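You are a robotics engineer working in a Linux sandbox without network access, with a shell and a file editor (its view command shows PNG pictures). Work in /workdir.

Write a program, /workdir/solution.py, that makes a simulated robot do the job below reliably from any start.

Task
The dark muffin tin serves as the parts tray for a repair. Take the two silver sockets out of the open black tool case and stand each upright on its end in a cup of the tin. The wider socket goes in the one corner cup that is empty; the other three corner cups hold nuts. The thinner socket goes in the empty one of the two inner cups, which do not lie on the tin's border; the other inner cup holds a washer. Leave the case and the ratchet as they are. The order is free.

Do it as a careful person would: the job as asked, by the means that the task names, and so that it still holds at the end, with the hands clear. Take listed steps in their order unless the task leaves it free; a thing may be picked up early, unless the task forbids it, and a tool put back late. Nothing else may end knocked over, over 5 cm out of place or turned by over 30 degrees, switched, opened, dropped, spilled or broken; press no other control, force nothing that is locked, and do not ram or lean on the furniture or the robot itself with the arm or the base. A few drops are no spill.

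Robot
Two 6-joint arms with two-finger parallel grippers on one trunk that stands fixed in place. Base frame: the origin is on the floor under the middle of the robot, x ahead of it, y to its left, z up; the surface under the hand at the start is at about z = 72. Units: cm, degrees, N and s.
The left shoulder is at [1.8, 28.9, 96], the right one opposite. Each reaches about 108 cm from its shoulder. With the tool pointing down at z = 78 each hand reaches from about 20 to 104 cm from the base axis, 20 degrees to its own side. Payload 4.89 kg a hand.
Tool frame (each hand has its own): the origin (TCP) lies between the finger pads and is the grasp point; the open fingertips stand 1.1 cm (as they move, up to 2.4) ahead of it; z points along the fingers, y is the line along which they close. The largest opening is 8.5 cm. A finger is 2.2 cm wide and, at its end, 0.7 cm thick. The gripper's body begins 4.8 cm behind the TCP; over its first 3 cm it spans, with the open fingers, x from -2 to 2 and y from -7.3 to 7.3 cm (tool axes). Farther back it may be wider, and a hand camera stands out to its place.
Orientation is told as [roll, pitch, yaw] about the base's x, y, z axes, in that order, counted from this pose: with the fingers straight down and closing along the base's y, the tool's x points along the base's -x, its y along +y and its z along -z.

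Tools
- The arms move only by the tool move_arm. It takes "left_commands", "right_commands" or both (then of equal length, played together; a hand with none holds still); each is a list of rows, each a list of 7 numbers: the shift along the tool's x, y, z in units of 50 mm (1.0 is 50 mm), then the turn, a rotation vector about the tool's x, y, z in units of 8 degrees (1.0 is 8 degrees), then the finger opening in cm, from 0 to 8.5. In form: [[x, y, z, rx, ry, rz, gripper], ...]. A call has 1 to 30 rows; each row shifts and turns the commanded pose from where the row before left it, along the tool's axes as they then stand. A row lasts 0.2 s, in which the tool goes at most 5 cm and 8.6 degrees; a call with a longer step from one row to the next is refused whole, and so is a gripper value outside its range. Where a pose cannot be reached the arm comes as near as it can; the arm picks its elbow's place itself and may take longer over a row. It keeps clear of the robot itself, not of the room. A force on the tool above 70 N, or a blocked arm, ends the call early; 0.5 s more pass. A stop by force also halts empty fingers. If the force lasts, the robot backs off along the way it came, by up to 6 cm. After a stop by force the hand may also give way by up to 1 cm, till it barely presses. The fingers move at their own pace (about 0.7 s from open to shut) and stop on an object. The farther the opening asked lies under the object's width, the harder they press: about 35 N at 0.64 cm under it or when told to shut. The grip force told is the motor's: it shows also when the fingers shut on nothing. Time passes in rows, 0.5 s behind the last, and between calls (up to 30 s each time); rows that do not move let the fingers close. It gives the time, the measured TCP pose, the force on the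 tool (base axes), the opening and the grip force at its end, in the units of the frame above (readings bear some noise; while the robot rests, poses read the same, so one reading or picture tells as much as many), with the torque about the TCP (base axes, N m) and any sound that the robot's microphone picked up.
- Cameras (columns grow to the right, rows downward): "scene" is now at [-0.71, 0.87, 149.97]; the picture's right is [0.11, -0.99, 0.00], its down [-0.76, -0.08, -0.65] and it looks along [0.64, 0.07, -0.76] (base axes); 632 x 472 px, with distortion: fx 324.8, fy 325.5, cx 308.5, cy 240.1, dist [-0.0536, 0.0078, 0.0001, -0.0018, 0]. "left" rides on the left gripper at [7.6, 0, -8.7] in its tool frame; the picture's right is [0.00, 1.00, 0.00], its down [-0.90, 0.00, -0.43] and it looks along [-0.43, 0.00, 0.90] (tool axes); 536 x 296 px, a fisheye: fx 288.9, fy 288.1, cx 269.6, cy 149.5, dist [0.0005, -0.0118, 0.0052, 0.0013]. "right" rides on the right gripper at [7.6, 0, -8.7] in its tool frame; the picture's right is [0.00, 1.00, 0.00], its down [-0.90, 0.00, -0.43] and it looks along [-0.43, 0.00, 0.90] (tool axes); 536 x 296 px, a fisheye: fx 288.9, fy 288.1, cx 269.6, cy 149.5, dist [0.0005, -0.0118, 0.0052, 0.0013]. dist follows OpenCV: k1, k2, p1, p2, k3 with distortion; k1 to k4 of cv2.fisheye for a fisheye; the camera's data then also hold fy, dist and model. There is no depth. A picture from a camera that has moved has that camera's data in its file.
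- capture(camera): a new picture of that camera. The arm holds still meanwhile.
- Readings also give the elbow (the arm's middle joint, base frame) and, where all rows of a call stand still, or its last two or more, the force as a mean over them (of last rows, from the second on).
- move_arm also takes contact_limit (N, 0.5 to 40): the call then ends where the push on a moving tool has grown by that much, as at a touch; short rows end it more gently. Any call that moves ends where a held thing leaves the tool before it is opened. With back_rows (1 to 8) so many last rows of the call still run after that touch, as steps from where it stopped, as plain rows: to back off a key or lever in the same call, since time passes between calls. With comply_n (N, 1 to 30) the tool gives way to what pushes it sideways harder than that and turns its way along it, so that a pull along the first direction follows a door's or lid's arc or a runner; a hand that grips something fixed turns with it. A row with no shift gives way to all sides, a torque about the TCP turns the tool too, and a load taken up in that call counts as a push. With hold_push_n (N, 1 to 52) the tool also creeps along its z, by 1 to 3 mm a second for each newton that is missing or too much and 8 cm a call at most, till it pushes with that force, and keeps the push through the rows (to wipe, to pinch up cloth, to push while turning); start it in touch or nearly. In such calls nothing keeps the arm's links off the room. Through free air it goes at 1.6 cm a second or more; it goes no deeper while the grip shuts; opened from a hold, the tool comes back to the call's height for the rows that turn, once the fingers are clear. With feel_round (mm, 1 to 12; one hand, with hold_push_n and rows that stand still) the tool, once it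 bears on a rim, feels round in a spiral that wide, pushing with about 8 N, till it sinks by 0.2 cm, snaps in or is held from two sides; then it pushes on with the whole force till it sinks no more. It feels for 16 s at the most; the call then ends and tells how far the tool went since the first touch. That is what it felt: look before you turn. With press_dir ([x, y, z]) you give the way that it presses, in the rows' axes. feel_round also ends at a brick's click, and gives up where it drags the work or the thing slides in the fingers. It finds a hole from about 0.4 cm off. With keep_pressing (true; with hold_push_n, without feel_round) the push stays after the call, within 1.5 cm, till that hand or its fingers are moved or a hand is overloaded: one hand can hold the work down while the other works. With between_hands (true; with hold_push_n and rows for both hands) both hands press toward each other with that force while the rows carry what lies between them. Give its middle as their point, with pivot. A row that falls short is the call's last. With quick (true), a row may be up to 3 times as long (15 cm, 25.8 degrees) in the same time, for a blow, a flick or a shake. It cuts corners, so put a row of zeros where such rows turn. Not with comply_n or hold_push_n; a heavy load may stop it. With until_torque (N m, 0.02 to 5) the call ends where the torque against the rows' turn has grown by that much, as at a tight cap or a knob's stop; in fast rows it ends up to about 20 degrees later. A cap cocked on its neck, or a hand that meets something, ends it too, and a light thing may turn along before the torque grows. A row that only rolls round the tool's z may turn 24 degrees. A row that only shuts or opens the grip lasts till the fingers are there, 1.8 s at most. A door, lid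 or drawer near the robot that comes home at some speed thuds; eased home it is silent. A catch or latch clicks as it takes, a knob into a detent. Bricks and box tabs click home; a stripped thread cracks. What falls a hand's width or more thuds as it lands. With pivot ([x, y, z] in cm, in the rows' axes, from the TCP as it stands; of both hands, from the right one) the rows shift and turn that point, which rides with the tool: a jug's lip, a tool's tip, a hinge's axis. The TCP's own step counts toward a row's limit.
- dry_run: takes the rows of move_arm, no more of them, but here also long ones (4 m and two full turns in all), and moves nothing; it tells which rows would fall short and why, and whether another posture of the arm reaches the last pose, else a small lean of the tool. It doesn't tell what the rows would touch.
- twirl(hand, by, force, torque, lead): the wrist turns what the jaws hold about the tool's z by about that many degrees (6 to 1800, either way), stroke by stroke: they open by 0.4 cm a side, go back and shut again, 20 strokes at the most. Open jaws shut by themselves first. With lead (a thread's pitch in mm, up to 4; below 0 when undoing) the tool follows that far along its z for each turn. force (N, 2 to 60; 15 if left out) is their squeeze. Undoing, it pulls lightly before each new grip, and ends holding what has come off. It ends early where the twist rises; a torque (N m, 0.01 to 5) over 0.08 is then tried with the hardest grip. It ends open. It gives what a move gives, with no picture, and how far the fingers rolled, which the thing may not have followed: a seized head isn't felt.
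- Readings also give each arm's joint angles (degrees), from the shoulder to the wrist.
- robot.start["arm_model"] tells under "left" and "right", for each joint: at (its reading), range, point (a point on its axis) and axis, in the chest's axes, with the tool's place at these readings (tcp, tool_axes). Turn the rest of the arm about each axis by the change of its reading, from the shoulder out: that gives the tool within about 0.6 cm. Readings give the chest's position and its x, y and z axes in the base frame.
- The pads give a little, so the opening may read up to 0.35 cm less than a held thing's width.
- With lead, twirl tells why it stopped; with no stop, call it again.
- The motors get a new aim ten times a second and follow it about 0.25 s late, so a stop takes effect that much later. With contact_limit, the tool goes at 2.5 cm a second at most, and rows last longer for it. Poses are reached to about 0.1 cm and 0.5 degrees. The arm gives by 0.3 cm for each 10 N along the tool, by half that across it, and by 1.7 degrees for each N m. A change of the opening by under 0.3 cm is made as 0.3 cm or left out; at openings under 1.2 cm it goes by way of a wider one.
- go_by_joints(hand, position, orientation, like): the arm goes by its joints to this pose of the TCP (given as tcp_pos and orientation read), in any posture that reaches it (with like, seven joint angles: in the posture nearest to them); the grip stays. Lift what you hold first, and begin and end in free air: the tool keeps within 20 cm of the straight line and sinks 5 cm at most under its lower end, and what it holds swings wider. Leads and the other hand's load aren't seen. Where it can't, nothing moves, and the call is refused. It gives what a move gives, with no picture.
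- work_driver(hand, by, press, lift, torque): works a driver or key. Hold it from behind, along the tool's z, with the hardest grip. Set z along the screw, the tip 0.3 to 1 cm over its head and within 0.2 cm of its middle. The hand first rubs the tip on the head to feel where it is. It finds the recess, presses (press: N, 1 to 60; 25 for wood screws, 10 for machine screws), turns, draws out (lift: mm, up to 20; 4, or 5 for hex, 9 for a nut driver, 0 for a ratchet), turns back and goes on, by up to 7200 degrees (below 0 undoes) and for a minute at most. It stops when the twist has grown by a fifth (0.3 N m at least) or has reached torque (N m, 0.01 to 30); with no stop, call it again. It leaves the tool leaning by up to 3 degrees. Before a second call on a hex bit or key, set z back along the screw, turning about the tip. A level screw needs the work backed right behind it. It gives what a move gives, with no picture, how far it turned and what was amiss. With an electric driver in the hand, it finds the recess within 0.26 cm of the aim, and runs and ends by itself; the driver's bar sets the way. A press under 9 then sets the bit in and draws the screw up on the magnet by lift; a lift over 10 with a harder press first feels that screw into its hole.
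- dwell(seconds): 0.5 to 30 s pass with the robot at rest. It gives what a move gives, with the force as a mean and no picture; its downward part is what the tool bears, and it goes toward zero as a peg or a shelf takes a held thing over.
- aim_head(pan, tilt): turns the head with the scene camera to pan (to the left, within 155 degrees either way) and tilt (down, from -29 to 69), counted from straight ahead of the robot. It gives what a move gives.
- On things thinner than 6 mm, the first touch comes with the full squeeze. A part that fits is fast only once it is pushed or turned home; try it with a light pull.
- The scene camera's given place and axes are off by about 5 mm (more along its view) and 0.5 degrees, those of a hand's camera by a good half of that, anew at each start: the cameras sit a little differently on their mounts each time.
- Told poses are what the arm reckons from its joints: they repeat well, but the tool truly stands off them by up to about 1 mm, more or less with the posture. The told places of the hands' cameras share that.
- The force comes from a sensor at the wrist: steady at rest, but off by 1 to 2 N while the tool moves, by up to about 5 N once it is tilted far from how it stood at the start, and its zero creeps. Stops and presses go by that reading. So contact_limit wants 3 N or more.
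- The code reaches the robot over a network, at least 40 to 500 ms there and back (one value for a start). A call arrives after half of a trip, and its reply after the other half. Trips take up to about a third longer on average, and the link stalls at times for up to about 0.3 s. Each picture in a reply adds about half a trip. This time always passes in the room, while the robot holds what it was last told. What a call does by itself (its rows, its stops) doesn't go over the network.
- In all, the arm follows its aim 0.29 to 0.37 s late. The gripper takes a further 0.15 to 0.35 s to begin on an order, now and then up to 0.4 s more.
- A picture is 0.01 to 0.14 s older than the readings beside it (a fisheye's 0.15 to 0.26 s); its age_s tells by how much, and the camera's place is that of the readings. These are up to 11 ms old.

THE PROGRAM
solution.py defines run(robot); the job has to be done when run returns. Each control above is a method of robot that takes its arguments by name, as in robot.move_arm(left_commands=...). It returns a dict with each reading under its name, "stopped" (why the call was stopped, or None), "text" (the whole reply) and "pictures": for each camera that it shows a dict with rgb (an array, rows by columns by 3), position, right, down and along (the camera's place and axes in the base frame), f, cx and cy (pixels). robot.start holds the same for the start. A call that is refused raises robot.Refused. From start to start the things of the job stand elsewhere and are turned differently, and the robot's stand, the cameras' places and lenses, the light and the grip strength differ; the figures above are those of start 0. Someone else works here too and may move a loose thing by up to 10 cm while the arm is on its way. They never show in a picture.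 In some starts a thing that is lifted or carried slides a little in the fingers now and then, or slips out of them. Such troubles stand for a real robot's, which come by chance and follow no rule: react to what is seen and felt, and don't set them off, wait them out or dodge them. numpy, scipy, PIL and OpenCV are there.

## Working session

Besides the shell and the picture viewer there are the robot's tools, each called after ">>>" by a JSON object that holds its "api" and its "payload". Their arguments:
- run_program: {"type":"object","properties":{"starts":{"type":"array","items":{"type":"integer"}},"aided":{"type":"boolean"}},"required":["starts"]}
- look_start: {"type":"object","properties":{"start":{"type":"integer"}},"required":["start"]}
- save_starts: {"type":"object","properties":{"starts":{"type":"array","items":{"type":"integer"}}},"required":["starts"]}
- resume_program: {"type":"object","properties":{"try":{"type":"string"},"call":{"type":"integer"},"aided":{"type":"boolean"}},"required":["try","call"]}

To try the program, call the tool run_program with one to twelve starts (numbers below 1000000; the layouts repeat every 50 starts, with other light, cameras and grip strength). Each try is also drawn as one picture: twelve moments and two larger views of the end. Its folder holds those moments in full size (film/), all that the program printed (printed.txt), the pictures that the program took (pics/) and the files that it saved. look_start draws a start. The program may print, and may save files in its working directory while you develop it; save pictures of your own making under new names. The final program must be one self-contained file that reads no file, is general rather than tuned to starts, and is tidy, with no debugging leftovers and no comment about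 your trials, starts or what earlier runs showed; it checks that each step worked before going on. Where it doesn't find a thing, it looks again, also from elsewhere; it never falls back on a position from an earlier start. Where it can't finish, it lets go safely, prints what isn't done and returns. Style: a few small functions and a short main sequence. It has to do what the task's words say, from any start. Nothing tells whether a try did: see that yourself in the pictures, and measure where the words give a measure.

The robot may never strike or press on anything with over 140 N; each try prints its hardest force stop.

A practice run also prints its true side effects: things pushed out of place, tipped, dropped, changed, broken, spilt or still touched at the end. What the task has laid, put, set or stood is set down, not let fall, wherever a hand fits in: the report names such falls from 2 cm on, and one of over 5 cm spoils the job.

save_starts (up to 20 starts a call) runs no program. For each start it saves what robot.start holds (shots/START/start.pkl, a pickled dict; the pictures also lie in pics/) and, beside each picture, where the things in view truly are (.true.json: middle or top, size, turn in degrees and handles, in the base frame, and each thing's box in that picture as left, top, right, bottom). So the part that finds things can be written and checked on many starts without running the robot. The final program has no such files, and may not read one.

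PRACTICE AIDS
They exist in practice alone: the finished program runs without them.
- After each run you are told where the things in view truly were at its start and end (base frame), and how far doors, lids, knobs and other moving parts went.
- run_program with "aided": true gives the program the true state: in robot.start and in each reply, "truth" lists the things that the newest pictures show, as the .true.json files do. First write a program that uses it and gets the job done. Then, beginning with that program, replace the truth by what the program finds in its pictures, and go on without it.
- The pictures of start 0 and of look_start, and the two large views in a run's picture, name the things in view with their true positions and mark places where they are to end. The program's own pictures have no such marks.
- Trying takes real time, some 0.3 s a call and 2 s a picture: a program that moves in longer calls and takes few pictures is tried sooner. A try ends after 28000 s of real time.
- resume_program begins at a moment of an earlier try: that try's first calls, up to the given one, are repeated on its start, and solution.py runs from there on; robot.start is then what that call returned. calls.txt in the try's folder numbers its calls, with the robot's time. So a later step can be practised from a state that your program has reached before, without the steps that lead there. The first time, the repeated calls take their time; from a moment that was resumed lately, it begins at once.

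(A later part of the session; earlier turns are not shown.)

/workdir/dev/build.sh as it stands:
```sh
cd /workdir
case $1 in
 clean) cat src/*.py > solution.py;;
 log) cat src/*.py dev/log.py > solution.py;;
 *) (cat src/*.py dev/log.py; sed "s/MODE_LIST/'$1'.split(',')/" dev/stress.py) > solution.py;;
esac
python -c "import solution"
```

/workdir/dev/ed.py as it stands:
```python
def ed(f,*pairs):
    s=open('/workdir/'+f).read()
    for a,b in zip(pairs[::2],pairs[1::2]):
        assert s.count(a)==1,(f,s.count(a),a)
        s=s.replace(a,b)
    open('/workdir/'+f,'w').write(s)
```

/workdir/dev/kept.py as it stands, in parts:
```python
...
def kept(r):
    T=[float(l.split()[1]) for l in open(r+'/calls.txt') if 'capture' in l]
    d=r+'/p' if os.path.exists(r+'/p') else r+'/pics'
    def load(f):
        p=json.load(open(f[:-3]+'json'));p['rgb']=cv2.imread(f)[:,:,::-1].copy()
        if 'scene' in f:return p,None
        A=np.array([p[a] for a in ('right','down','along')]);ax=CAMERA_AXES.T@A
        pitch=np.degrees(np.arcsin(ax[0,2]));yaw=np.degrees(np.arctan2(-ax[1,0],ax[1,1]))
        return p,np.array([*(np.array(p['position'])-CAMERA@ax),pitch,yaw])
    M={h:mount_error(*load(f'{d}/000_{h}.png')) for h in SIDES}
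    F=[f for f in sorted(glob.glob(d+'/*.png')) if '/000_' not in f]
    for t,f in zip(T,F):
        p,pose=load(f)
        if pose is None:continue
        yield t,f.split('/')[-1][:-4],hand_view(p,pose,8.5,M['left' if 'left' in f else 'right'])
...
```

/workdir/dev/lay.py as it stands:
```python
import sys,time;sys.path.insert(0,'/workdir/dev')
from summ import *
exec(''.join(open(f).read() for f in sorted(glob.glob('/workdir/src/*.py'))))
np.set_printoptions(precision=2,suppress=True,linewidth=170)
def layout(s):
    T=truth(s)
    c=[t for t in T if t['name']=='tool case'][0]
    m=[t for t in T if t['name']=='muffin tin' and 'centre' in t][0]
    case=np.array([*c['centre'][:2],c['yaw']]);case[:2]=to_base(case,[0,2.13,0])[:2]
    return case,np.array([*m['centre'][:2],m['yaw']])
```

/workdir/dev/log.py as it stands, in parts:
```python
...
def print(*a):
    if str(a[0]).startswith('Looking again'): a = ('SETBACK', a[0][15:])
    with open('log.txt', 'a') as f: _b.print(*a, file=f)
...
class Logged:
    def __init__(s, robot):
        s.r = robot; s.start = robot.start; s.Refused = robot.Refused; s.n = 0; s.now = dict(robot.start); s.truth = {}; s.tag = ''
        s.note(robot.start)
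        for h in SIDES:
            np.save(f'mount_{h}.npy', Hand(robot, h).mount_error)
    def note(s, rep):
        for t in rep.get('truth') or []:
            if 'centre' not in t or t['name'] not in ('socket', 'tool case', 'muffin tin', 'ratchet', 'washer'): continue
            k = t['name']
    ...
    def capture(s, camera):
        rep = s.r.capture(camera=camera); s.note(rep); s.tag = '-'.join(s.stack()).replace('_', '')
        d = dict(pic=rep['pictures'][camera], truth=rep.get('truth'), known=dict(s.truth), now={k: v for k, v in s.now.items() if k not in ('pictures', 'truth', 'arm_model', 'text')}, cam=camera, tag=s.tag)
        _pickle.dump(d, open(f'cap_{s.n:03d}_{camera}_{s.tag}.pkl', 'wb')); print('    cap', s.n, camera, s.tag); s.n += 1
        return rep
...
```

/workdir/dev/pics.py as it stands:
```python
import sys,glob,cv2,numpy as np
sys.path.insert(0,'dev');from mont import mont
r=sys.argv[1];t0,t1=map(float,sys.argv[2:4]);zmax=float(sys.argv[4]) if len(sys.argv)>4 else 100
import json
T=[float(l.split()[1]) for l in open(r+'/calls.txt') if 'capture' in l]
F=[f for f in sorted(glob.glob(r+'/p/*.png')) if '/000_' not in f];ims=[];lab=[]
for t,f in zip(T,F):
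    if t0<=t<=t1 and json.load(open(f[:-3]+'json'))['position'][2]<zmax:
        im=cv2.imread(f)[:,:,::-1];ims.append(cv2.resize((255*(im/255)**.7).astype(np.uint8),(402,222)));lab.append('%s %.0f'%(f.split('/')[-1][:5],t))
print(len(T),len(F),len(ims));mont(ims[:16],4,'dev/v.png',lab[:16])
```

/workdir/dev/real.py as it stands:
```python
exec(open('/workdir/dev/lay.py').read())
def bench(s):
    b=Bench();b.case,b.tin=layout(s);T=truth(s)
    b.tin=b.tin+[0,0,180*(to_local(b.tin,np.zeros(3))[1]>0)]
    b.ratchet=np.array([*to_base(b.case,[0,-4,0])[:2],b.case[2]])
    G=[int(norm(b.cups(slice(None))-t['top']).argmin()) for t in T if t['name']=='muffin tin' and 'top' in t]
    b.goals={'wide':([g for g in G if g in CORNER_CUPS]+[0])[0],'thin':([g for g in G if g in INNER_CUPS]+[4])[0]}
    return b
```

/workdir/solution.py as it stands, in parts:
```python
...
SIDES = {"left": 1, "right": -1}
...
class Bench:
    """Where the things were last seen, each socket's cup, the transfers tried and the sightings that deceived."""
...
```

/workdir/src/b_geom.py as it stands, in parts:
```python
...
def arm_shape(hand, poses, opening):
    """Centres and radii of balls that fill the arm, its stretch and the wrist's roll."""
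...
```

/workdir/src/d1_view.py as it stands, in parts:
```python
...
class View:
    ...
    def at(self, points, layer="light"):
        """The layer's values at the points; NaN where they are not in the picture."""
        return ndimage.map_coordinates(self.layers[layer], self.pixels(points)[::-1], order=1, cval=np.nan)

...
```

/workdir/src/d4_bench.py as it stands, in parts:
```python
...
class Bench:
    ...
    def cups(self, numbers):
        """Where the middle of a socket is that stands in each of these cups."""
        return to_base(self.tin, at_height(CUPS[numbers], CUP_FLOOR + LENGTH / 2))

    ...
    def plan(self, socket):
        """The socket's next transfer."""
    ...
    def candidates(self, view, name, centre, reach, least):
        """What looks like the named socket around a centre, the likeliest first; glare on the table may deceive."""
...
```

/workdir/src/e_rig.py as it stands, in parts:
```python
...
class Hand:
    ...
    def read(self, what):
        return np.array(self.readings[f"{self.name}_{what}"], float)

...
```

>>> {"api": "run_program", "payload": {"starts": [174,175,176,177,178,179,180,181,182,183,184,185]}}

```text
start 174: the program ran to its end; ended at 4032 s after 1392 calls; force stops 0; side effects: none; picture: runs/027_start174/film.png
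truly, at the start (base frame, cm): socket middle [61.8, 5.6, 74.1], turned -163.0 degrees; muffin tin top [87.4, -7.3, 72.4], turned -45.0 degrees; socket middle [80.0, 11.3, 74.1], turned -163.0 degrees; tool case middle [71.9, 17.3, 74.2], turned -163.0 degrees; ratchet middle [71.4, 19.1, 74.4], turned -163.0 degrees; tool case lid middle [77.1, 0.6, 88.3], turned to 100.0 degrees (shut 0.0, open 100.0); charging cable middle [60.1, 51.2, 72.3]; test page button middle [60.6, 63.5, 86.5], slid to -0.0 (shut 0.0, open 0.2); printer cable middle [41.2, 47.4, 72.3]; phone charger middle [51.6, 61.5, 73.4], turned -25.0 degrees; nut middle [104.4, -24.3, 72.8], turned -45.0 degrees
truly, at the end (base frame, cm): socket middle [87.4, -4.2, 73.7], turned -128.0 degrees; tool case middle [71.9, 17.3, 74.2], turned -163.0 degrees; ratchet middle [71.4, 19.1, 74.4], turned -163.0 degrees; test page button middle [60.6, 63.5, 86.5], slid to -0.0 (shut 0.0, open 0.2); scanner lid middle [70.4, 77.4, 90.6], turned to -0.0 degrees (shut 0.0, open 80.0); phone charger middle [51.6, 61.5, 73.4], turned -25.0 degrees; printer cable middle [41.2, 47.4, 72.3]; charging cable middle [60.1, 51.2, 72.3]; printer middle [69.3, 76.4, 80.6], turned -45.0 degrees
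truly, parts that move: tool case lid turns from 0 (shut) to 100 (open) degrees: 100 at the start, 100 to 100 on the way, 100 at the end; test page button slides from 0 (shut) to 2 (open) mm: -0 at the start, -0 to -0 on the way, -0 at the end; scanner lid turns from 0 (shut) to 80 (open) degrees: -0 at the start, -0 to -0 on the way, -0 at the end; copy button slides from 0 (shut) to 2 (open) mm: -0 at the start, -0 to -0 on the way, -0 at the end; printer power button slides from 0 (shut) to 2 (open) mm: -0 at the start, -0 to -0 on the way, -0 at the end
g again: the fingers do not get down around the socket.
Looking again: the fingers do not get down around the socket.
Looking again: the fingers do not get down around the socket.
Looking again: the fingers do not get down around the socket.
Looking again: the fingers do not get down around the socket.
Looking again: the fingers do not get down around the socket.
Looking again: the fingers do not get down around the socket.
Looking again: the fingers do not get down around the socket.
Looking again: the fingers do not get down around the socket.
Looking again: the fingers do not get down around the socket.
Looking again: the fingers do not get down around the socket.
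Looking again: the fingers do not get down around the socket.
Looking again: the fingers do not get down around the socket.
Looking again: the fingers do not get down around the socket.
Looking again: the fingers do not get down around the socket.
Looking again: the fingers do not get down around the socket.
Looking again: the fingers do not get down around the socket.
Looking again: the fingers do not get down around the socket.
Looking again: the fingers do not get down around the socket.
Looking again: the fingers do not get down around the socket.
Looking again: the fingers do not get down around the socket.
Looking again: the fingers do not get down around the socket.
Looking again: the fingers do not get down around the socket.
Looking again: the fingers do not get down around the socket.
Looking again: the fingers do not get down around the socket.
Looking again: the fingers do not get down around the socket.
Looking again: the fingers do not get down around the socket.
Looking again: the fingers do not get down around the socket.
Looking again: the fingers do not get down around the socket.
Looking again: the fingers do not get down around the socket.
Looking again: the fingers do not get down around the socket.
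Looking again: the fingers do not get down around the socket.
Looking again: the fingers do not get down around the socket.
Looking again: the fingers do not get down around the socket.
Looking again: the fingers do not get down around the socket.
Looking again: the fingers do not get down around the socket.
Looking again: the fingers do not get down around the socket.
Looking again: the fingers do not get down around the socket.
Looking again: the fingers do not get down around the socket.
The wide socket stands in its cup.
Not done: the thin socket does not stand in its cup.

start 175: the program ran to its end; ended at 272 s after 89 calls; force stops 0; side effects: none; picture: runs/027_start175/film.png
truly, at the start (base frame, cm): socket middle [89.0, 23.0, 74.1], turned 13.0 degrees; muffin tin top [61.7, -17.0, 72.4], turned -90.0 degrees; socket middle [70.6, 18.5, 74.1], turned 13.0 degrees; muffin tin top [70.0, -25.0, 72.4], turned -90.0 degrees; tool case middle [78.2, 12.0, 74.2], turned 13.0 degrees; ratchet middle [78.6, 10.2, 74.4], turned 13.0 degrees; tool case lid middle [74.2, 29.0, 88.3], turned to 100.0 degrees (shut 0.0, open 100.0); muffin tin middle [70.0, -29.0, 73.6], turned -90.0 degrees; washer middle [70.0, -33.0, 72.5], turned -90.0 degrees; nut middle [61.7, -41.0, 72.8], turned -90.0 degrees; nut middle [78.3, -41.0, 72.8], turned -90.0 degrees; nut middle [78.3, -17.0, 72.8], turned -90.0 degrees; charging cable middle [83.7, 43.7, 72.3]; printer cable middle [67.7, 54.3, 72.3]; poker set box middle [100.0, -30.5, 81.6], turned -88.0 degrees
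truly, at the end (base frame, cm): socket middle [61.6, -17.0, 73.7], turned 59.0 degrees; muffin tin top [61.7, -17.0, 72.4], turned -90.0 degrees; socket middle [70.1, -24.9, 73.7], turned 16.0 degrees; muffin tin top [70.0, -25.0, 72.4], turned -90.0 degrees; tool case middle [78.2, 12.0, 74.2], turned 13.0 degrees; ratchet middle [78.6, 10.2, 74.4], turned 13.0 degrees; tool case lid middle [74.2, 29.0, 88.3], turned to 100.0 degrees (shut 0.0, open 100.0)
truly, parts that move: tool case lid turns from 0 (shut) to 100 (open) degrees: 100 at the start, 100 to 100 on the way, 100 at the end; test page button slides from 0 (shut) to 2 (open) mm: -0 at the start, -0 to -0 on the way, -0 at the end; scanner lid turns from 0 (shut) to 80 (open) degrees: -0 at the start, -0 to -0 on the way, -0 at the end; paper tray slides from 0 (shut) to 225 (open) mm: 0 at the start, 0 to 0 on the way, 0 at the end
The wide socket stands in its cup.
The thin socket stands in its cup.

start 176: the program ran to its end; ended at 351 s after 122 calls; force stops 0; side effects: none; picture: runs/027_start176/film.png
truly, at the start (base frame, cm): socket middle [63.2, 3.8, 74.1], turned 172.0 degrees; muffin tin top [66.7, -22.0, 72.4], turned -90.0 degrees; socket middle [82.0, 1.1, 74.1], turned 172.0 degrees; muffin tin top [75.0, -30.0, 72.4], turned -90.0 degrees; tool case middle [77.3, 10.0, 74.2], turned 172.0 degrees; ratchet middle [77.6, 11.9, 74.4], turned 172.0 degrees; tool case lid middle [74.8, -7.3, 88.3], turned to 100.0 degrees (shut 0.0, open 100.0); muffin tin middle [75.0, -34.0, 73.6], turned -90.0 degrees; nut middle [66.7, -46.0, 72.8], turned -90.0 degrees; washer middle [75.0, -38.0, 72.5], turned -90.0 degrees; nut middle [83.3, -22.0, 72.8],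 turned -90.0 degrees; nut middle [83.3, -46.0, 72.8], turned -90.0 degrees
truly, at the end (base frame, cm): socket middle [66.4, -22.2, 73.7], turned 133.0 degrees; muffin tin top [66.6, -22.1, 72.4], turned -90.0 degrees; socket middle [75.0, -30.1, 73.7], turned 143.0 degrees; muffin tin top [75.0, -30.1, 72.4], turned -90.0 degrees; tool case middle [77.3, 10.0, 74.2], turned 172.0 degrees; ratchet middle [77.6, 11.9, 74.4], turned 172.0 degrees
truly, parts that move: tool case lid turns from 0 (shut) to 100 (open) degrees: 100 at the start, 100 to 100 on the way, 100 at the end; test page button slides from 0 (shut) to 2 (open) mm: -0 at the start, -0 to -0 on the way, -0 at the end
Looking again: the wide socket is not in the fingers.
The wide socket stands in its cup.
The thin socket stands in its cup.

start 177: the program ran to its end; ended at 209 s after 74 calls; force stops 0; side effects: none; picture: runs/027_start177/film.png
truly, at the start (base frame, cm): socket middle [68.2, 12.6, 74.1], turned -173.0 degrees; muffin tin top [66.7, -12.0, 72.4], turned -90.0 degrees; socket middle [87.1, 14.9, 74.1], turned -173.0 degrees; muffin tin top [75.0, -20.0, 72.4], turned -90.0 degrees; tool case middle [80.2, 22.3, 74.2], turned -173.0 degrees; ratchet middle [80.0, 24.2, 74.4], turned -173.0 degrees; tool case lid middle [82.3, 5.0, 88.3], turned to 100.0 degrees (shut 0.0, open 100.0); nut middle [66.7, -36.0, 72.8], turned -90.0 degrees; muffin tin middle [75.0, -24.0, 73.6], turned -90.0 degrees; washer middle [75.0, -28.0, 72.5], turned -90.0 degrees; nut middle [83.3, -12.0, 72.8], turned -90.0 degrees; nut middle [83.3, -36.0, 72.8], turned -90.0 degrees
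truly, at the end (base frame, cm): socket middle [66.7, -11.9, 73.7], turned -82.0 degrees; muffin tin top [66.7, -12.0, 72.4], turned -90.0 degrees; socket middle [75.1, -19.8, 73.7], turned -25.0 degrees; muffin tin top [75.0, -20.0, 72.4], turned -90.0 degrees; tool case middle [80.2, 22.3, 74.2], turned -173.0 degrees; ratchet middle [80.0, 24.2, 74.4], turned -173.0 degrees
truly, parts that move: tool case lid turns from 0 (shut) to 100 (open) degrees: 100 at the start, 100 to 100 on the way, 100 at the end; test page button slides from 0 (shut) to 2 (open) mm: -0 at the start, -0 to -0 on the way, -0 at the end
The wide socket stands in its cup.
The thin socket stands in its cup.

start 178: the program ran to its end; ended at 256 s after 88 calls; force stops 0; side effects: none; picture: runs/027_start178/film.png
truly, at the start (base frame, cm): socket middle [101.9, 9.0, 74.1], turned -12.0 degrees; muffin tin top [71.7, -22.0, 72.4], turned -90.0 degrees; socket middle [83.4, 12.9, 74.1], turned -12.0 degrees; muffin tin top [80.0, -30.0, 72.4], turned -90.0 degrees; tool case middle [87.5, 3.7, 74.2], turned -12.0 degrees; ratchet middle [87.1, 1.9, 74.4], turned -12.0 degrees; nut middle [71.7, -46.0, 72.8], turned -90.0 degrees; muffin tin middle [80.0, -34.0, 73.6], turned -90.0 degrees; washer middle [80.0, -38.0, 72.5], turned -90.0 degrees; tool case lid middle [91.1, 20.8, 88.3], turned to 100.0 degrees (shut 0.0, open 100.0); nut middle [88.3, -22.0, 72.8], turned -90.0 degrees; nut middle [88.3, -46.0, 72.8], turned -90.0 degrees
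truly, at the end (base frame, cm): socket middle [71.7, -22.0, 73.7], turned -38.0 degrees; muffin tin top [71.7, -22.0, 72.4], turned -90.0 degrees; socket middle [80.1, -30.0, 73.7], turned -11.0 degrees; muffin tin top [80.0, -30.0, 72.4], turned -90.0 degrees; tool case middle [87.4, 3.9, 74.2], turned -12.0 degrees; ratchet middle [87.0, 2.1, 74.4], turned -12.0 degrees
truly, parts that move: tool case lid turns from 0 (shut) to 100 (open) degrees: 100 at the start, 100 to 100 on the way, 100 at the end; test page button slides from 0 (shut) to 2 (open) mm: -0 at the start, -0 to -0 on the way, -0 at the end; paper tray slides from 0 (shut) to 225 (open) mm: 0 at the start, 0 to 0 on the way, 0 at the end
The wide socket stands in its cup.
The thin socket stands in its cup.

start 179: the program ran to its end; ended at 253 s after 86 calls; force stops 0; side effects: none; picture: runs/027_start179/film.png
truly, at the start (base frame, cm): socket middle [73.2, 2.1, 74.1], turned -172.0 degrees; muffin tin top [71.7, -17.0, 72.4], turned -90.0 degrees; socket middle [92.1, 4.6, 74.1], turned -172.0 degrees; muffin tin top [80.0, -25.0, 72.4], turned -90.0 degrees; tool case middle [85.1, 11.9, 74.2], turned -172.0 degrees; ratchet middle [84.9, 13.7, 74.4], turned -172.0 degrees; nut middle [71.7, -41.0, 72.8], turned -90.0 degrees; muffin tin middle [80.0, -29.0, 73.6], turned -90.0 degrees; washer middle [80.0, -33.0, 72.5], turned -90.0 degrees; nut middle [88.3, -41.0, 72.8], turned -90.0 degrees; tool case lid middle [87.4, -5.4, 88.3], turned to 100.0 degrees (shut 0.0, open 100.0)
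truly, at the end (base frame, cm): socket middle [71.3, -17.4, 73.7], turned -17.0 degrees; muffin tin top [71.6, -17.2, 72.4], turned -90.0 degrees; socket middle [79.5, -25.0, 73.7], turned 100.0 degrees; muffin tin top [80.0, -25.1, 72.4], turned -90.0 degrees; tool case middle [85.1, 11.9, 74.2], turned -172.0 degrees; ratchet middle [84.9, 13.7, 74.4], turned -172.0 degrees
truly, parts that move: tool case lid turns from 0 (shut) to 100 (open) degrees: 100 at the start, 100 to 100 on the way, 100 at the end; test page button slides from 0 (shut) to 2 (open) mm: -0 at the start, -0 to -0 on the way, -0 at the end
The wide socket stands in its cup.
The thin socket stands in its cup.

start 180: the program ran to its end; ended at 269 s after 103 calls; force stops 0; side effects: none; picture: runs/027_start180/film.png
truly, at the start (base frame, cm): socket middle [67.6, 18.3, 74.1], turned 104.0 degrees; muffin tin top [66.7, -22.0, 72.4], turned -90.0 degrees; socket middle [72.4, -0.1, 74.1], turned 104.0 degrees; muffin tin top [75.0, -30.0, 72.4], turned -90.0 degrees; tool case middle [78.8, 7.6, 74.2], turned 104.0 degrees; ratchet middle [80.6, 8.1, 74.4], turned 104.0 degrees; tool case lid middle [61.9, 3.3, 88.3], turned to 100.0 degrees (shut 0.0, open 100.0); muffin tin middle [75.0, -34.0, 73.6], turned -90.0 degrees; washer middle [75.0, -38.0, 72.5], turned -90.0 degrees; nut middle [66.7, -46.0, 72.8], turned -90.0 degrees; nut middle [83.3, -46.0, 72.8], turned -90.0 degrees; nut middle [83.3, -22.0, 72.8], turned -90.0 degrees; poker set box middle [105.0, -35.5, 81.6], turned -88.0 degrees; photo frames box middle [105.0, -35.5, 77.1], turned -92.0 degrees; shelf kit box middle [105.0, -35.5, 73.7], turned -89.0 degrees; printer cable middle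 [72.7, 49.3, 72.3]
truly, at the end (base frame, cm): socket middle [66.7, -21.8, 73.7], turned -86.0 degrees; muffin tin top [66.7, -22.0, 72.4], turned -90.0 degrees; socket middle [75.0, -29.9, 73.7], turned 104.0 degrees; muffin tin top [75.0, -30.0, 72.4], turned -90.0 degrees; tool case middle [78.8, 7.6, 74.2], turned 104.0 degrees; ratchet middle [80.6, 8.1, 74.4], turned 104.0 degrees
truly, parts that move: tool case lid turns from 0 (shut) to 100 (open) degrees: 100 at the start, 100 to 100 on the way, 100 at the end; test page button slides from 0 (shut) to 2 (open) mm: -0 at the start, -0 to -0 on the way, -0 at the end; scanner lid turns from 0 (shut) to 80 (open) degrees: -0 at the start, -0 to -0 on the way, -0 at the end
The wide socket stands in its cup.
The thin socket stands in its cup.

start 181: the program ran to its end; ended at 380 s after 126 calls; force stops 0; side effects: none; picture: runs/027_start181/film.png
truly, at the start (base frame, cm): socket middle [74.0, 25.3, 74.1], turned 78.0 degrees; muffin tin top [66.7, -17.0, 72.4], turned -90.0 degrees; socket middle [69.9, 6.7, 74.1], turned 78.0 degrees; muffin tin top [75.0, -25.0, 72.4], turned -90.0 degrees; tool case middle [79.1, 10.7, 74.2], turned 78.0 degrees; ratchet middle [80.9, 10.3, 74.4], turned 78.0 degrees; tool case lid middle [62.0, 14.5, 88.3], turned to 100.0 degrees (shut 0.0, open 100.0); nut middle [66.7, -41.0, 72.8], turned -90.0 degrees; muffin tin middle [75.0, -29.0, 73.6], turned -90.0 degrees; washer middle [75.0, -33.0, 72.5], turned -90.0 degrees; nut middle [83.3, -41.0, 72.8], turned -90.0 degrees; nut middle [83.3, -17.0, 72.8], turned -90.0 degrees; poker set box middle [105.0, -30.5, 81.6], turned -88.0 degrees
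truly, at the end (base frame, cm): socket middle [66.9, -17.0, 73.7], turned 63.0 degrees; muffin tin top [66.8, -16.9, 72.4], turned -90.0 degrees; socket middle [75.1, -25.1, 73.7], turned 78.0 degrees; muffin tin top [75.1, -25.0, 72.4], turned -90.0 degrees; tool case middle [79.1, 10.7, 74.2], turned 78.0 degrees; ratchet middle [80.9, 10.3, 74.4], turned 78.0 degrees
truly, parts that move: tool case lid turns from 0 (shut) to 100 (open) degrees: 100 at the start, 100 to 100 on the way, 100 at the end; test page button slides from 0 (shut) to 2 (open) mm: -0 at the start, -0 to -0 on the way, -0 at the end; paper tray slides from 0 (shut) to 225 (open) mm: 0 at the start, 0 to 0 on the way, 0 at the end; copy button slides from 0 (shut) to 2 (open) mm: -0 at the start, -0 to -0 on the way, -0 at the end; scanner lid turns from 0 (shut) to 80 (open) degrees: -0 at the start, -0 to -0 on the way, -0 at the end
Looking again: the wide socket is not in the fingers.
The wide socket stands in its cup.
The thin socket stands in its cup.

start 182: the program ran to its end; ended at 284 s after 102 calls; force stops 0; side effects: none; picture: runs/027_start182/film.png
truly, at the start (base frame, cm): socket middle [62.1, 5.2, 74.1], turned -179.0 degrees; muffin tin top [71.7, -17.0, 72.4], turned -90.0 degrees; socket middle [81.1, 5.5, 74.1], turned -179.0 degrees; muffin tin top [80.0, -25.0, 72.4], turned -90.0 degrees; tool case middle [75.1, 13.5, 74.2], turned -179.0 degrees; ratchet middle [75.1, 15.4, 74.4], turned -179.0 degrees; tool case lid middle [75.3, -3.9, 88.3], turned to 100.0 degrees (shut 0.0, open 100.0); nut middle [71.7, -41.0, 72.8], turned -90.0 degrees; muffin tin middle [80.0, -29.0, 73.6], turned -90.0 degrees; washer middle [80.0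, -33.0, 72.5], turned -90.0 degrees; nut middle [88.3, -41.0, 72.8], turned -90.0 degrees; nut middle [88.3, -17.0, 72.8], turned -90.0 degrees
truly, at the end (base frame, cm): socket middle [71.7, -17.2, 73.7], turned 119.0 degrees; muffin tin top [71.7, -17.2, 72.4], turned -90.0 degrees; socket middle [79.9, -25.1, 73.7], turned 141.0 degrees; muffin tin top [80.0, -25.1, 72.4], turned -90.0 degrees; tool case middle [75.1, 13.5, 74.2], turned -179.0 degrees; ratchet middle [75.1, 15.4, 74.4], turned -179.0 degrees
truly, parts that move: tool case lid turns from 0 (shut) to 100 (open) degrees: 100 at the start, 100 to 100 on the way, 100 at the end; test page button slides from 0 (shut) to 2 (open) mm: -0 at the start, -0 to -0 on the way, -0 at the end
The wide socket stands in its cup.
The thin socket stands in its cup.

start 183: the program ran to its end; ended at 4286 s after 1354 calls; force stops 0; side effects: none; picture: runs/027_start183/film.png
truly, at the start (base frame, cm): socket middle [87.2, 2.7, 74.1], turned -81.0 degrees; muffin tin top [66.7, -17.0, 72.4], turned -90.0 degrees; socket middle [84.2, 21.5, 74.1], turned -81.0 degrees; muffin tin top [75.0, -25.0, 72.4], turned -90.0 degrees; tool case middle [77.1, 14.3, 74.2], turned -81.0 degrees; ratchet middle [75.3, 14.0, 74.4], turned -81.0 degrees; muffin tin middle [75.0, -29.0, 73.6], turned -90.0 degrees; washer middle [75.0, -33.0, 72.5], turned -90.0 degrees; nut middle [66.7, -41.0, 72.8], turned -90.0 degrees; nut middle [83.3, -41.0, 72.8], turned -90.0 degrees; nut middle [83.3, -17.0, 72.8], turned -90.0 degrees; tool case lid middle [94.3, 17.2, 88.3], turned to 100.0 degrees (shut 0.0, open 100.0); printer cable middle [72.7, 54.3, 72.3]; charging cable middle [88.7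, 43.7, 72.3]; poker set box middle [105.0, -30.5, 81.6], turned -88.0 degrees; photo frames box middle [105.0, -30.5, 77.1], turned -92.0 degrees
truly, at the end (base frame, cm): socket middle [66.8, -17.1, 73.7], turned 164.0 degrees; muffin tin top [66.7, -17.0, 72.4], turned -90.0 degrees; socket middle [77.9, -11.3, 72.8], turned -73.0 degrees; muffin tin top [75.0, -25.0, 72.4], turned -90.0 degrees; tool case middle [77.1, 14.3, 74.2], turned -81.0 degrees; ratchet middle [75.3, 14.0, 74.4], turned -81.0 degrees
truly, parts that move: tool case lid turns from 0 (shut) to 100 (open) degrees: 100 at the start, 100 to 100 on the way, 100 at the end; test page button slides from 0 (shut) to 2 (open) mm: -0 at the start, -0 to -0 on the way, -0 at the end; paper tray slides from 0 (shut) to 225 (open) mm: 0 at the start, 0 to 0 on the way, 0 at the end; copy button slides from 0 (shut) to 2 (open) mm: -0 at the start, -0 to -0 on the way, -0 at the end; scanner lid turns from 0 (shut) to 80 (open) degrees: -0 at the start, -0 to -0 on the way, -0 at the end; printer power button slides from 0 (shut) to 2 (open) mm: -0 at the start, -0 to -0 on the way, -0 at the end
Looking again: the wide socket has slipped.
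Looking again: the thin socket has slipped.
Looking again: the left hand did not arrive (stopped in row 24 (left hand): the held thing left the tool; the commanded pose is now the measured one).
Looking again: the left hand did not arrive (stopped in row 16 (left hand): the held thing left the tool; the commanded pose is now the measured one).
Looking again: the thin socket has slipped.
Looking again: the thin socket has slipped.
Looking again: the right hand did not arrive (stopped in row 9 (right hand): the held thing left the tool; the commanded pose is now the measured one).
Looking again: the thin socket has slipped.
Looking again: the thin socket has slipped.
Looking again: the thin socket is not seen to stand in its cup.
Looking again: the thin socket is out of sight.
Looking again: the thin socket is not seen to stand in its cup.
Looking again: the thin socket is not seen to stand in its cup.
Looking again: the thin socket is not seen to stand in its cup.
Looking again: the thin socket is out of sight.
Looking again: the thin socket is not seen to stand in its cup.
Looking again: the thin socket is not seen to stand in its cup.
Looking again: the thin socket is not seen to stand in its cup.
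Looking again: the fingers do not get down around the socket.
Looking again: the thin socket is not seen to stand in its cup.
Looking again: the thin socket is out of sight.
Looking again: the thin socket is not seen to stand in its cup.
Looking again: the thin socket is not seen to stand in its cup.
Looking again: the thin socket is not seen to stand in its cup.
Looking again: the thin socket is not in the fingers.
Looking again: the thin socket is not seen to stand in its cup.
The wide socket stands in its cup.
Not done: the thin socket does not stand in its cup.

start 184: the program ran to its end; ended at 242 s after 76 calls; force stops 0; side effects: none; picture: runs/027_start184/film.png
truly, at the start (base frame, cm): socket middle [86.4, -3.8, 74.1], turned -93.0 degrees; muffin tin top [66.7, -22.0, 72.4], turned -90.0 degrees; socket middle [87.4, 15.2, 74.1], turned -93.0 degrees; muffin tin top [75.0, -30.0, 72.4], turned -90.0 degrees; tool case middle [79.0, 9.7, 74.2], turned -93.0 degrees; ratchet middle [77.1, 9.8, 74.4], turned -93.0 degrees; nut middle [66.7, -46.0, 72.8], turned -90.0 degrees; muffin tin middle [75.0, -34.0, 73.6], turned -90.0 degrees; washer middle [75.0, -38.0, 72.5], turned -90.0 degrees; tool case lid middle [96.4, 8.8, 88.3], turned to 100.0 degrees (shut 0.0, open 100.0); nut middle [83.3, -46.0, 72.8], turned -90.0 degrees; charging cable middle [88.7, 38.7, 72.3]; printer cable middle [72.7, 49.3, 72.3]; test page button middle [97.8, 47.0, 86.5], slid to -0.0 (shut 0.0, open 0.2); nut middle [83.3, -22.0, 72.8], turned -90.0 degrees; phone charger middle [90.0, 52.0, 73.4], turned -70.0 degrees
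truly, at the end (base frame, cm): socket middle [66.7, -22.0, 73.7], turned -91.0 degrees; muffin tin top [66.6, -22.0, 72.4], turned -90.0 degrees; socket middle [74.9, -30.0, 73.7], turned -93.0 degrees; muffin tin top [75.0, -30.0, 72.4], turned -90.0 degrees; tool case middle [79.0, 9.7, 74.2], turned -93.0 degrees; ratchet middle [77.1, 9.8, 74.4], turned -93.0 degrees
truly, parts that move: tool case lid turns from 0 (shut) to 100 (open) degrees: 100 at the start, 100 to 100 on the way, 100 at the end; test page button slides from 0 (shut) to 2 (open) mm: -0 at the start, -0 to -0 on the way, -0 at the end; paper tray slides from 0 (shut) to 225 (open) mm: 0 at the start, 0 to 0 on the way, 0 at the end
The wide socket stands in its cup.
The thin socket stands in its cup.

start 185: the program ran to its end; ended at 326 s after 115 calls; force stops 0; side effects: none; picture: runs/027_start185/film.png
truly, at the start (base frame, cm): socket middle [83.2, -4.3, 74.1], turned -90.0 degrees; muffin tin top [61.7, -17.0, 72.4], turned -90.0 degrees; socket middle [83.1, 14.7, 74.1], turned -90.0 degrees; muffin tin top [70.0, -25.0, 72.4], turned -90.0 degrees; tool case middle [75.0, 8.8, 74.2], turned -90.0 degrees; ratchet middle [73.1, 8.7, 74.4], turned -90.0 degrees; muffin tin middle [70.0, -29.0, 73.6], turned -90.0 degrees; washer middle [70.0, -33.0, 72.5], turned -90.0 degrees; tool case lid middle [92.4, 8.9, 88.3], turned to 100.0 degrees (shut 0.0, open 100.0); nut middle [61.7, -41.0, 72.8], turned -90.0 degrees; nut middle [78.3, -41.0, 72.8], turned -90.0 degrees; nut middle [78.3, -17.0, 72.8], turned -90.0 degrees; poker set box middle [100.0, -30.5, 81.6], turned -88.0 degrees; photo frames box middle [100.0, -30.5, 77.1], turned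 -92.0 degrees; charging cable middle [83.7, 43.7, 72.3]; shelf kit box middle [100.0, -30.5, 73.7], turned -89.0 degrees
truly, at the end (base frame, cm): socket middle [61.6, -16.8, 73.7], turned -76.0 degrees; muffin tin top [61.7, -17.0, 72.4], turned -90.0 degrees; socket middle [69.9, -24.8, 73.7], turned -89.0 degrees; muffin tin top [70.0, -25.0, 72.4], turned -90.0 degrees; tool case middle [75.0, 8.8, 74.2], turned -90.0 degrees; ratchet middle [73.1, 8.7, 74.4], turned -90.0 degrees
truly, parts that move: tool case lid turns from 0 (shut) to 100 (open) degrees: 100 at the start, 100 to 100 on the way, 100 at the end; test page button slides from 0 (shut) to 2 (open) mm: -0 at the start, -0 to -0 on the way, -0 at the end; paper tray slides from 0 (shut) to 225 (open) mm: 0 at the start, 0 to 0 on the way, 0 at the end
Looking again: the wide socket has slipped.
Looking again: the thin socket is not in the fingers.
The wide socket stands in its cup.
The thin socket stands in its cup.
```

```bash
cd /workdir; for s in 174 183; do mkdir -p keep/$s; cp -r runs/027_start$s/pics keep/$s/p; cp runs/027_start$s/{calls.txt,film.png} keep/$s/; ls keep/$s/p | wc -l; done; uniq -c runs/027_start174/printed.txt | cut -c1-100; python dev/pics.py keep/174 0 700 102
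```

```text
668
1010
      1 Looking again: the wide socket is not in the fingers.
      1 Looking again: the right hand did not arrive (stopped in row 15 (right hand): the held thing
     43 Looking again: the fingers do not get down around the socket.
      1 The wide socket stands in its cup.
      1 Not done: the thin socket does not stand in its cup.
331 331 28
```

View /workdir/dev/v.png

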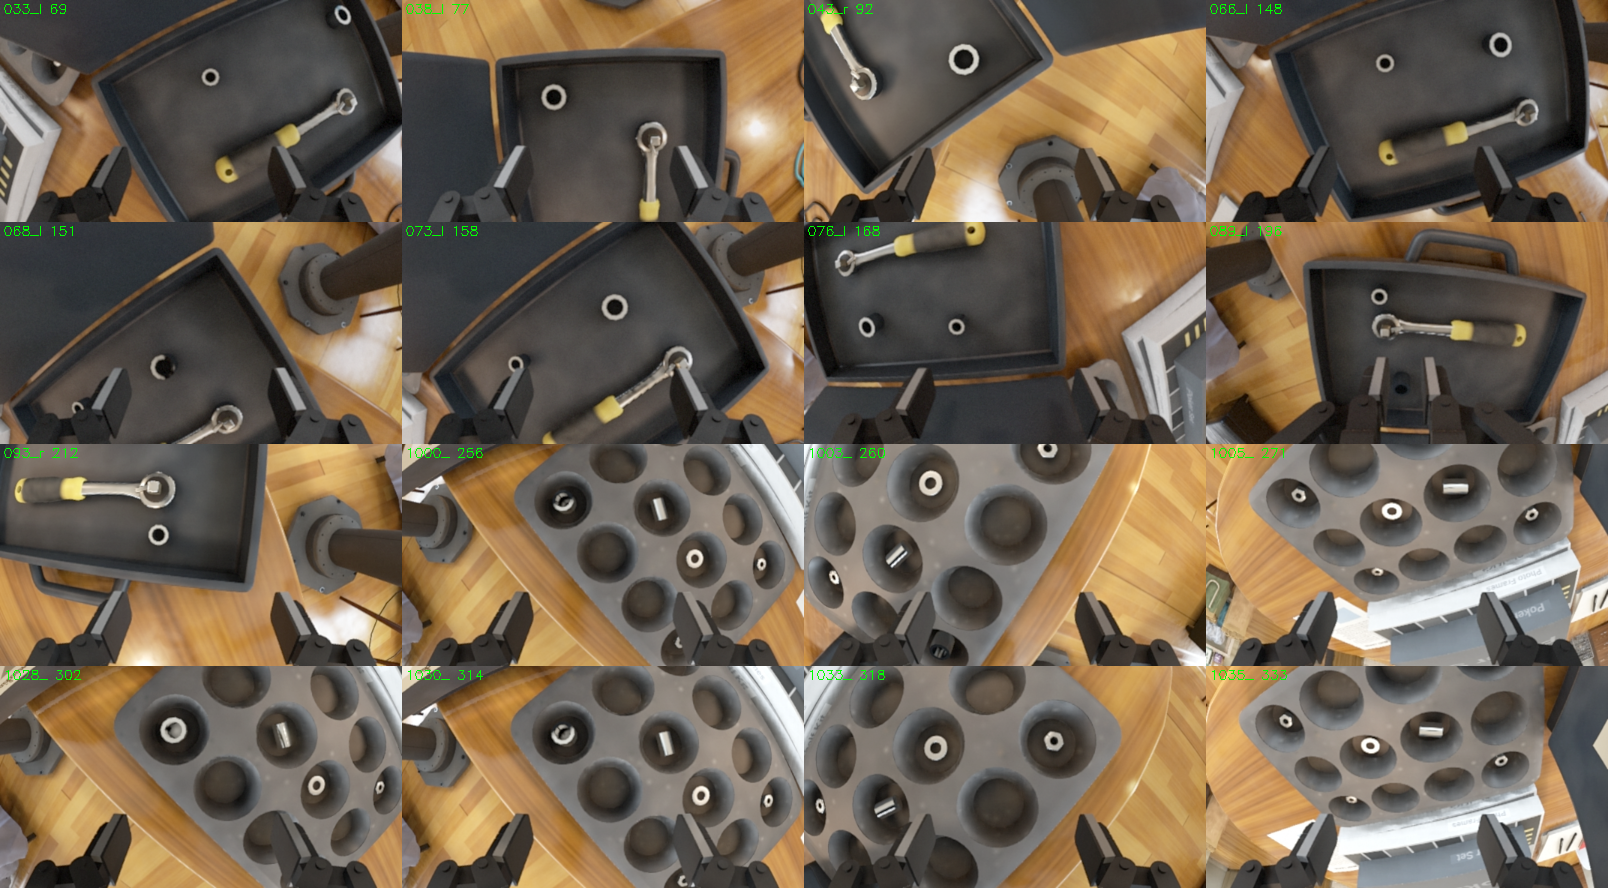

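```bash
cd /workdir && sed -i "s#sorted(glob.glob(r+'/p/\*.png'))#sorted(glob.glob(r+'/p/*.png'),key=lambda f:int(f.split('/')[-1].split('_')[0]))#" dev/pics.py && sed -i "s#sorted(glob.glob(d+'/\*.png'))#sorted(glob.glob(d+'/*.png'),key=lambda f:int(f.split('/')[-1].split('_')[0]))#" dev/kept.py; awk '$2<800 {if (substr($4,1,1)=="m") n++; else {if(n>3) printf "%s@%s:%d ", $1,$2,n; n=0}}' keep/174/calls.txt; cat > dev/t41.py <<'E'
exec(open('/workdir/dev/kept.py').read());exec(open('/workdir/dev/real.py').read())
b=bench(24);P=b.cups(4);print(b.tin,P)
for t,f,v in kept('keep/174'):
    if t>900:break
    if t<230 or v.position[2]>102 or np.isnan(v.at(P[None])[0]):continue
    c=b.candidates(v,'thin',P,6,.45)
    if c:print(t,f,c[0].centre,c[0].yaw);s=c[0]
for k in range(4):
    t=b.plan(s);b.tried.append(t);print(t.cost,t.hand,t.width,t.spot,t.pick,arm_shape(t.hand,t.pick[None],3)[2])
E
python dev/t41.py
```

```text
6@13.6:4 39@118.3:7 66@196.4:10 80@256.2:10 113@360.2:10 123@399.2:6 130@414.2:6 150@471.2:15 179@547.2:15 209@631.3:15 238@713.0:15 [101.8  -9.9 -45. ] [98.97 -7.07 73.7 ]
317.6 129_right [98.95 -6.77 73.26] 109.0
399.2 157_right [95.65 -0.65 73.26] 168.0
419.7 167_right [98.92 -6.75 73.26] 109.0
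433.6 169_right [98.75 -6.95 73.26] 106.0
490.2 195_right [98.74 -7.1  73.26] 108.0
493.0 197_right [98.69 -7.04 73.26] 107.0
496.3 199_right [98.92 -6.93 73.26] 108.0
510.1 201_right [98.75 -7.15 73.26] 109.0
565.9 226_right [98.6  -6.9  73.26] 113.0
569.1 228_right [98.86 -7.1  73.26] 108.0
581.2 232_right [98.62 -7.04 73.26] 109.0
594.2 234_right [98.68 -6.95 73.26] 109.0
652.5 259_right [98.56 -7.   73.26] 108.0
655.5 261_right [98.82 -6.75 73.26] 109.0
659.6 263_right [98.65 -6.82 73.26] 108.0
675.1 265_right [98.61 -6.95 73.26] 109.0
731.9 290_right [98.63 -6.83 73.26] 110.0
735.3 292_right [98.76 -6.83 73.26] 108.0
748.0 295_right [98.52 -6.9  73.26] 109.0
763.4 298_right [98.64 -6.9  73.26] 109.0
821.9 322_right [98.73 -6.85 73.26] 109.0
825.0 324_right [98.66 -6.9  73.26] 109.0
829.4 326_right [98.77 -6.99 73.26] 110.0
845.3 328_right [98.58 -7.2  73.26] 109.0
44.3033492813664 right 2.6 [0.05 0.   2.15] [ 98.32  -7.29  75.29 -20.    19.  ] [79.97]
49.3033492813664 right 2.6 [0.05 0.   2.15] [ 98.32  -7.29  75.29 -20.    19.  ] [79.97]
54.3033492813664 right 2.6 [0.05 0.   2.15] [ 98.32  -7.29  75.29 -20.    19.  ] [79.97]
59.3033492813664 right 2.6 [0.05 0.   2.15] [ 98.32  -7.29  75.29 -20.    19.  ] [79.97]
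```

```bash
cd /workdir && python - <<'E'
exec(open('dev/ed.py').read())
ed('dev/log.py',"        s.r = robot; s.start = robot.start;","""        for h in SIDES:
            if h not in (robot.start.get('pictures') or {}):
                robot.start['pictures'] = {**(robot.start.get('pictures') or {}), **robot.capture(camera=h)['pictures']}
        if 'left_tcp_pos' not in robot.start: robot.start.update({k: v for k, v in robot.dwell(seconds=0.5).items() if k != 'pictures'})
        s.r = robot; s.start = robot.start;""")
E
sed -n '125,131p' keep/174/calls.txt; sh dev/build.sh log; echo "ROUNDS = 2" >> solution.py
```

```text
125 404.8 s move_arm
126 407.6 s move_arm
127 409.2 s move_arm
128 412.0 s move_arm
129 413.8 s move_arm
130 414.2 s capture
131 419.4 s move_arm
```

>>> {"api": "resume_program", "payload": {"try": "027_start174", "call": 84, "aided": true}}

```text
start 174: the program ran to its end; ended at 387 s after 41 calls; force stops 0; side effects: none; picture: runs/028_start174/film.png
truly, at the start (base frame, cm): socket middle [61.8, 5.6, 74.1], turned -163.0 degrees; muffin tin top [87.4, -7.3, 72.4], turned -45.0 degrees; socket middle [80.0, 11.3, 74.1], turned -163.0 degrees; tool case middle [71.9, 17.3, 74.2], turned -163.0 degrees; ratchet middle [71.4, 19.1, 74.4], turned -163.0 degrees; tool case lid middle [77.1, 0.6, 88.3], turned to 100.0 degrees (shut 0.0, open 100.0); charging cable middle [60.1, 51.2, 72.3]; test page button middle [60.6, 63.5, 86.5], slid to -0.0 (shut 0.0, open 0.2); printer cable middle [41.2, 47.4, 72.3]; phone charger middle [51.6, 61.5, 73.4], turned -25.0 degrees; nut middle [104.4, -24.3, 72.8], turned -45.0 degrees
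truly, at the end (base frame, cm): socket middle [68.2, 9.0, 74.1], turned -162.0 degrees; socket middle [99.0, -6.9, 73.2], turned 19.0 degrees; muffin tin top [99.0, -7.1, 72.4], turned -45.0 degrees; tool case middle [71.9, 17.3, 74.2], turned -163.0 degrees; ratchet middle [71.4, 19.1, 74.4], turned -163.0 degrees; test page button middle [60.6, 63.5, 86.5], slid to -0.0 (shut 0.0, open 0.2); scanner lid middle [70.4, 77.4, 90.6], turned to -0.0 degrees (shut 0.0, open 80.0); phone charger middle [51.6, 61.5, 73.4], turned -25.0 degrees; printer cable middle [41.2, 47.4, 72.3]; charging cable middle [60.1, 51.2, 72.3]; printer middle [69.3, 76.4, 80.6], turned -45.0 degrees
truly, parts that move: tool case lid turns from 0 (shut) to 100 (open) degrees: 100 at the start, 100 to 100 on the way, 100 at the end; test page button slides from 0 (shut) to 2 (open) mm: -0 at the start, -0 to -0 on the way, -0 at the end; scanner lid turns from 0 (shut) to 80 (open) degrees: -0 at the start, -0 to -0 on the way, -0 at the end; copy button slides from 0 (shut) to 2 (open) mm: -0 at the start, -0 to -0 on the way, -0 at the end; printer power button slides from 0 (shut) to 2 (open) mm: -0 at the start, -0 to -0 on the way, -0 at the end
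```

```bash
cd /workdir && grep SETBACK runs/028_start174/log.txt; cat > dev/resume.py <<'E'
_bi = Bench.__init__
def _init(self):
    _bi(self); self.goals = {'wide': 0, 'thin': 4}
Bench.__init__ = _init
E
sh dev/build.sh log; cat dev/resume.py >> solution.py; printf 'ROUNDS = 1\nRADIUS = {"thin": 0.86, "wide": 1.25}\n' >> solution.py
```

```text
SETBACK it is not clear which cup is empty.
SETBACK there is no place to look from.
```

>>> {"api": "resume_program", "payload": {"try": "027_start174", "call": 84, "aided": true}}

```text
start 174: the program ran to its end; ended at 414 s after 51 calls; force stops 0; side effects: none; picture: runs/029_start174/film.png
truly, at the start (base frame, cm): socket middle [61.8, 5.6, 74.1], turned -163.0 degrees; muffin tin top [87.4, -7.3, 72.4], turned -45.0 degrees; socket middle [80.0, 11.3, 74.1], turned -163.0 degrees; tool case middle [71.9, 17.3, 74.2], turned -163.0 degrees; ratchet middle [71.4, 19.1, 74.4], turned -163.0 degrees; tool case lid middle [77.1, 0.6, 88.3], turned to 100.0 degrees (shut 0.0, open 100.0); charging cable middle [60.1, 51.2, 72.3]; test page button middle [60.6, 63.5, 86.5], slid to -0.0 (shut 0.0, open 0.2); printer cable middle [41.2, 47.4, 72.3]; phone charger middle [51.6, 61.5, 73.4], turned -25.0 degrees; nut middle [104.4, -24.3, 72.8], turned -45.0 degrees
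truly, at the end (base frame, cm): socket middle [68.2, 9.0, 74.1], turned -162.0 degrees; tool case middle [71.9, 17.3, 74.2], turned -163.0 degrees; ratchet middle [71.4, 19.1, 74.4], turned -163.0 degrees; test page button middle [60.6, 63.5, 86.5], slid to -0.0 (shut 0.0, open 0.2); scanner lid middle [70.4, 77.4, 90.6], turned to -0.0 degrees (shut 0.0, open 80.0); phone charger middle [51.6, 61.5, 73.4], turned -25.0 degrees; printer cable middle [41.2, 47.4, 72.3]; charging cable middle [60.1, 51.2, 72.3]; printer middle [69.3, 76.4, 80.6], turned -45.0 degrees
truly, parts that move: tool case lid turns from 0 (shut) to 100 (open) degrees: 100 at the start, 100 to 100 on the way, 100 at the end; test page button slides from 0 (shut) to 2 (open) mm: -0 at the start, -0 to -0 on the way, -0 at the end; copy button slides from 0 (shut) to 2 (open) mm: -0 at the start, -0 to -0 on the way, -0 at the end; printer power button slides from 0 (shut) to 2 (open) mm: -0 at the start, -0 to -0 on the way, -0 at the end; scanner lid turns from 0 (shut) to 80 (open) degrees: -0 at the start, -0 to -0 on the way, -0 at the end
```

```bash
cd /workdir && f=runs/029_start174/log.txt; grep ^TIN $f; n=$(grep -n "^PLAN" $f | head -1 | cut -d: -f1); sed -n "$n,\$p" $f | sed -E "s/  */ /g; s/np.float64|array|'move_on', //g; s/the force on the tool changed.*//" | cut -c1-300 | head -24
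```

```text
TIN (array([ 99.63, -15.5 , 226.4 ]), np.float32(0.38402638)) 0.5s
TIN (array([101.73,  -9.78, 315.  ]), np.float32(0.7637861)) 0.1s
PLAN Socket(name='thin', centre=([98.99, -6.75, 73.26]), posture='lying', yaw=(109.0)) loc [-18.56 28.97] Transfer(cost=(47.668009032561635), hand='right', width=2.6, spot=([0.05, 0. , 2.15]), pick=([ 98.26, -7.17, 75.29, -20. , 19. ]), put=([ 57.49, 19.56, 75.69, -20. , -105. ])) 6.0s
 381.9 ['look_past', 'go', 'travel'] r 26 [97.11, -8.28, 87.39] [-0.1, -17.4, 10.4] F [-0.4, 0.0, -0.2] gap 8.53 0.1 
 cap 12 right moveon-approach-lookpast
CAND [Socket(name='thin', centre=([99.05, -7. , 73.26]), posture='lying', yaw=(108.0))] 0.6s
 384.9 ['approach', 'go', 'travel'] r 4 [98.27, -7.22, 81.83] [-0.2, -20.1, 17.9] F [0.3, 0.2, 0.3] gap 4.03 0.1 
 388.2 ['take'] r 16 [98.33, -7.16, 77.13] [-0.1, -20.1, 17.8] F [0.4, 0.0, 1.6] gap 4.03 0.0 ["stopped in row 13 (right hand): 
 389.8 ['take'] r 3 [98.3, -7.2, 77.33] [0.4, -19.8, 17.6] F [-0.4, 0.3, 0.0] gap 4.03 0.0 
 391.8 ['take', 'grip'] r 1 [98.31, -7.19, 77.34] [0.4, -19.8, 17.6] F [-0.3, 0.3, 0.1] gap 3.63 0.1 
 393.3 ['take'] r 7 [98.25, -7.14, 77.13] [0.0, -19.6, 17.8] F [0.4, -0.1, 1.4] gap 3.63 0.5 ["stopped in row 3 (right hand): 
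 394.9 ['take'] r 3 [98.24, -7.14, 77.34] [-0.2, -20.0, 18.2] F [0.3, 0.4, 0.2] gap 3.63 0.1 
 396.8 ['take', 'grip'] r 1 [98.24, -7.14, 77.33] [-0.2, -20.0, 18.2] F [0.6, 0.3, -0.1] gap 3.36 0.1 
 398.6 ['take'] r 7 [98.29, -7.24, 76.31] [-0.1, -19.9, 18.1] F [0.0, 0.1, -1.2] gap 3.28 0.0 ["stopped in row 5 (right hand): 
 400.2 ['take'] r 3 [98.24, -7.2, 76.66] [-0.2, -20.0, 18.1] F [1.4, -1.4, 0.2] gap 3.32 0.0 
 402.2 ['take', 'grip'] r 1 [98.26, -7.11, 76.66] [-0.2, -20.0, 18.1] F [-0.2, 0.0, -0.1] gap 3.0 0.0 
 404.1 ['take'] r 5 [98.3, -7.19, 75.8] [0.3, -20.2, 17.9] F [0.5, 0.3, -0.4] gap 2.92 0.0 ["stopped in row 5 (right hand): 
 405.8 ['take', 'release', 'grip'] r 1 [98.28, -7.14, 75.91] [0.3, -20.2, 18.0] F [0.3, 2.0, -0.2] gap 4.03 0.0 
 408.4 ['take', 'rise'] r 8 [98.25, -7.18, 81.75] [0.3, -20.2, 17.9] F [-0.1, 0.2, -0.6] gap 4.03 0.0 
SETBACK the fingers do not get down around the socket.
 414.3 ['park', 'travel'] r 24 [47.89, -54.76, 114.2] [-0.1, -20.0, 54.8] F [-0.1, 0.5, 1.0] gap 4.03 0.0 
Not done: the thin socket does not stand in its cup.
Not done: the wide socket does not stand in its cup.
```

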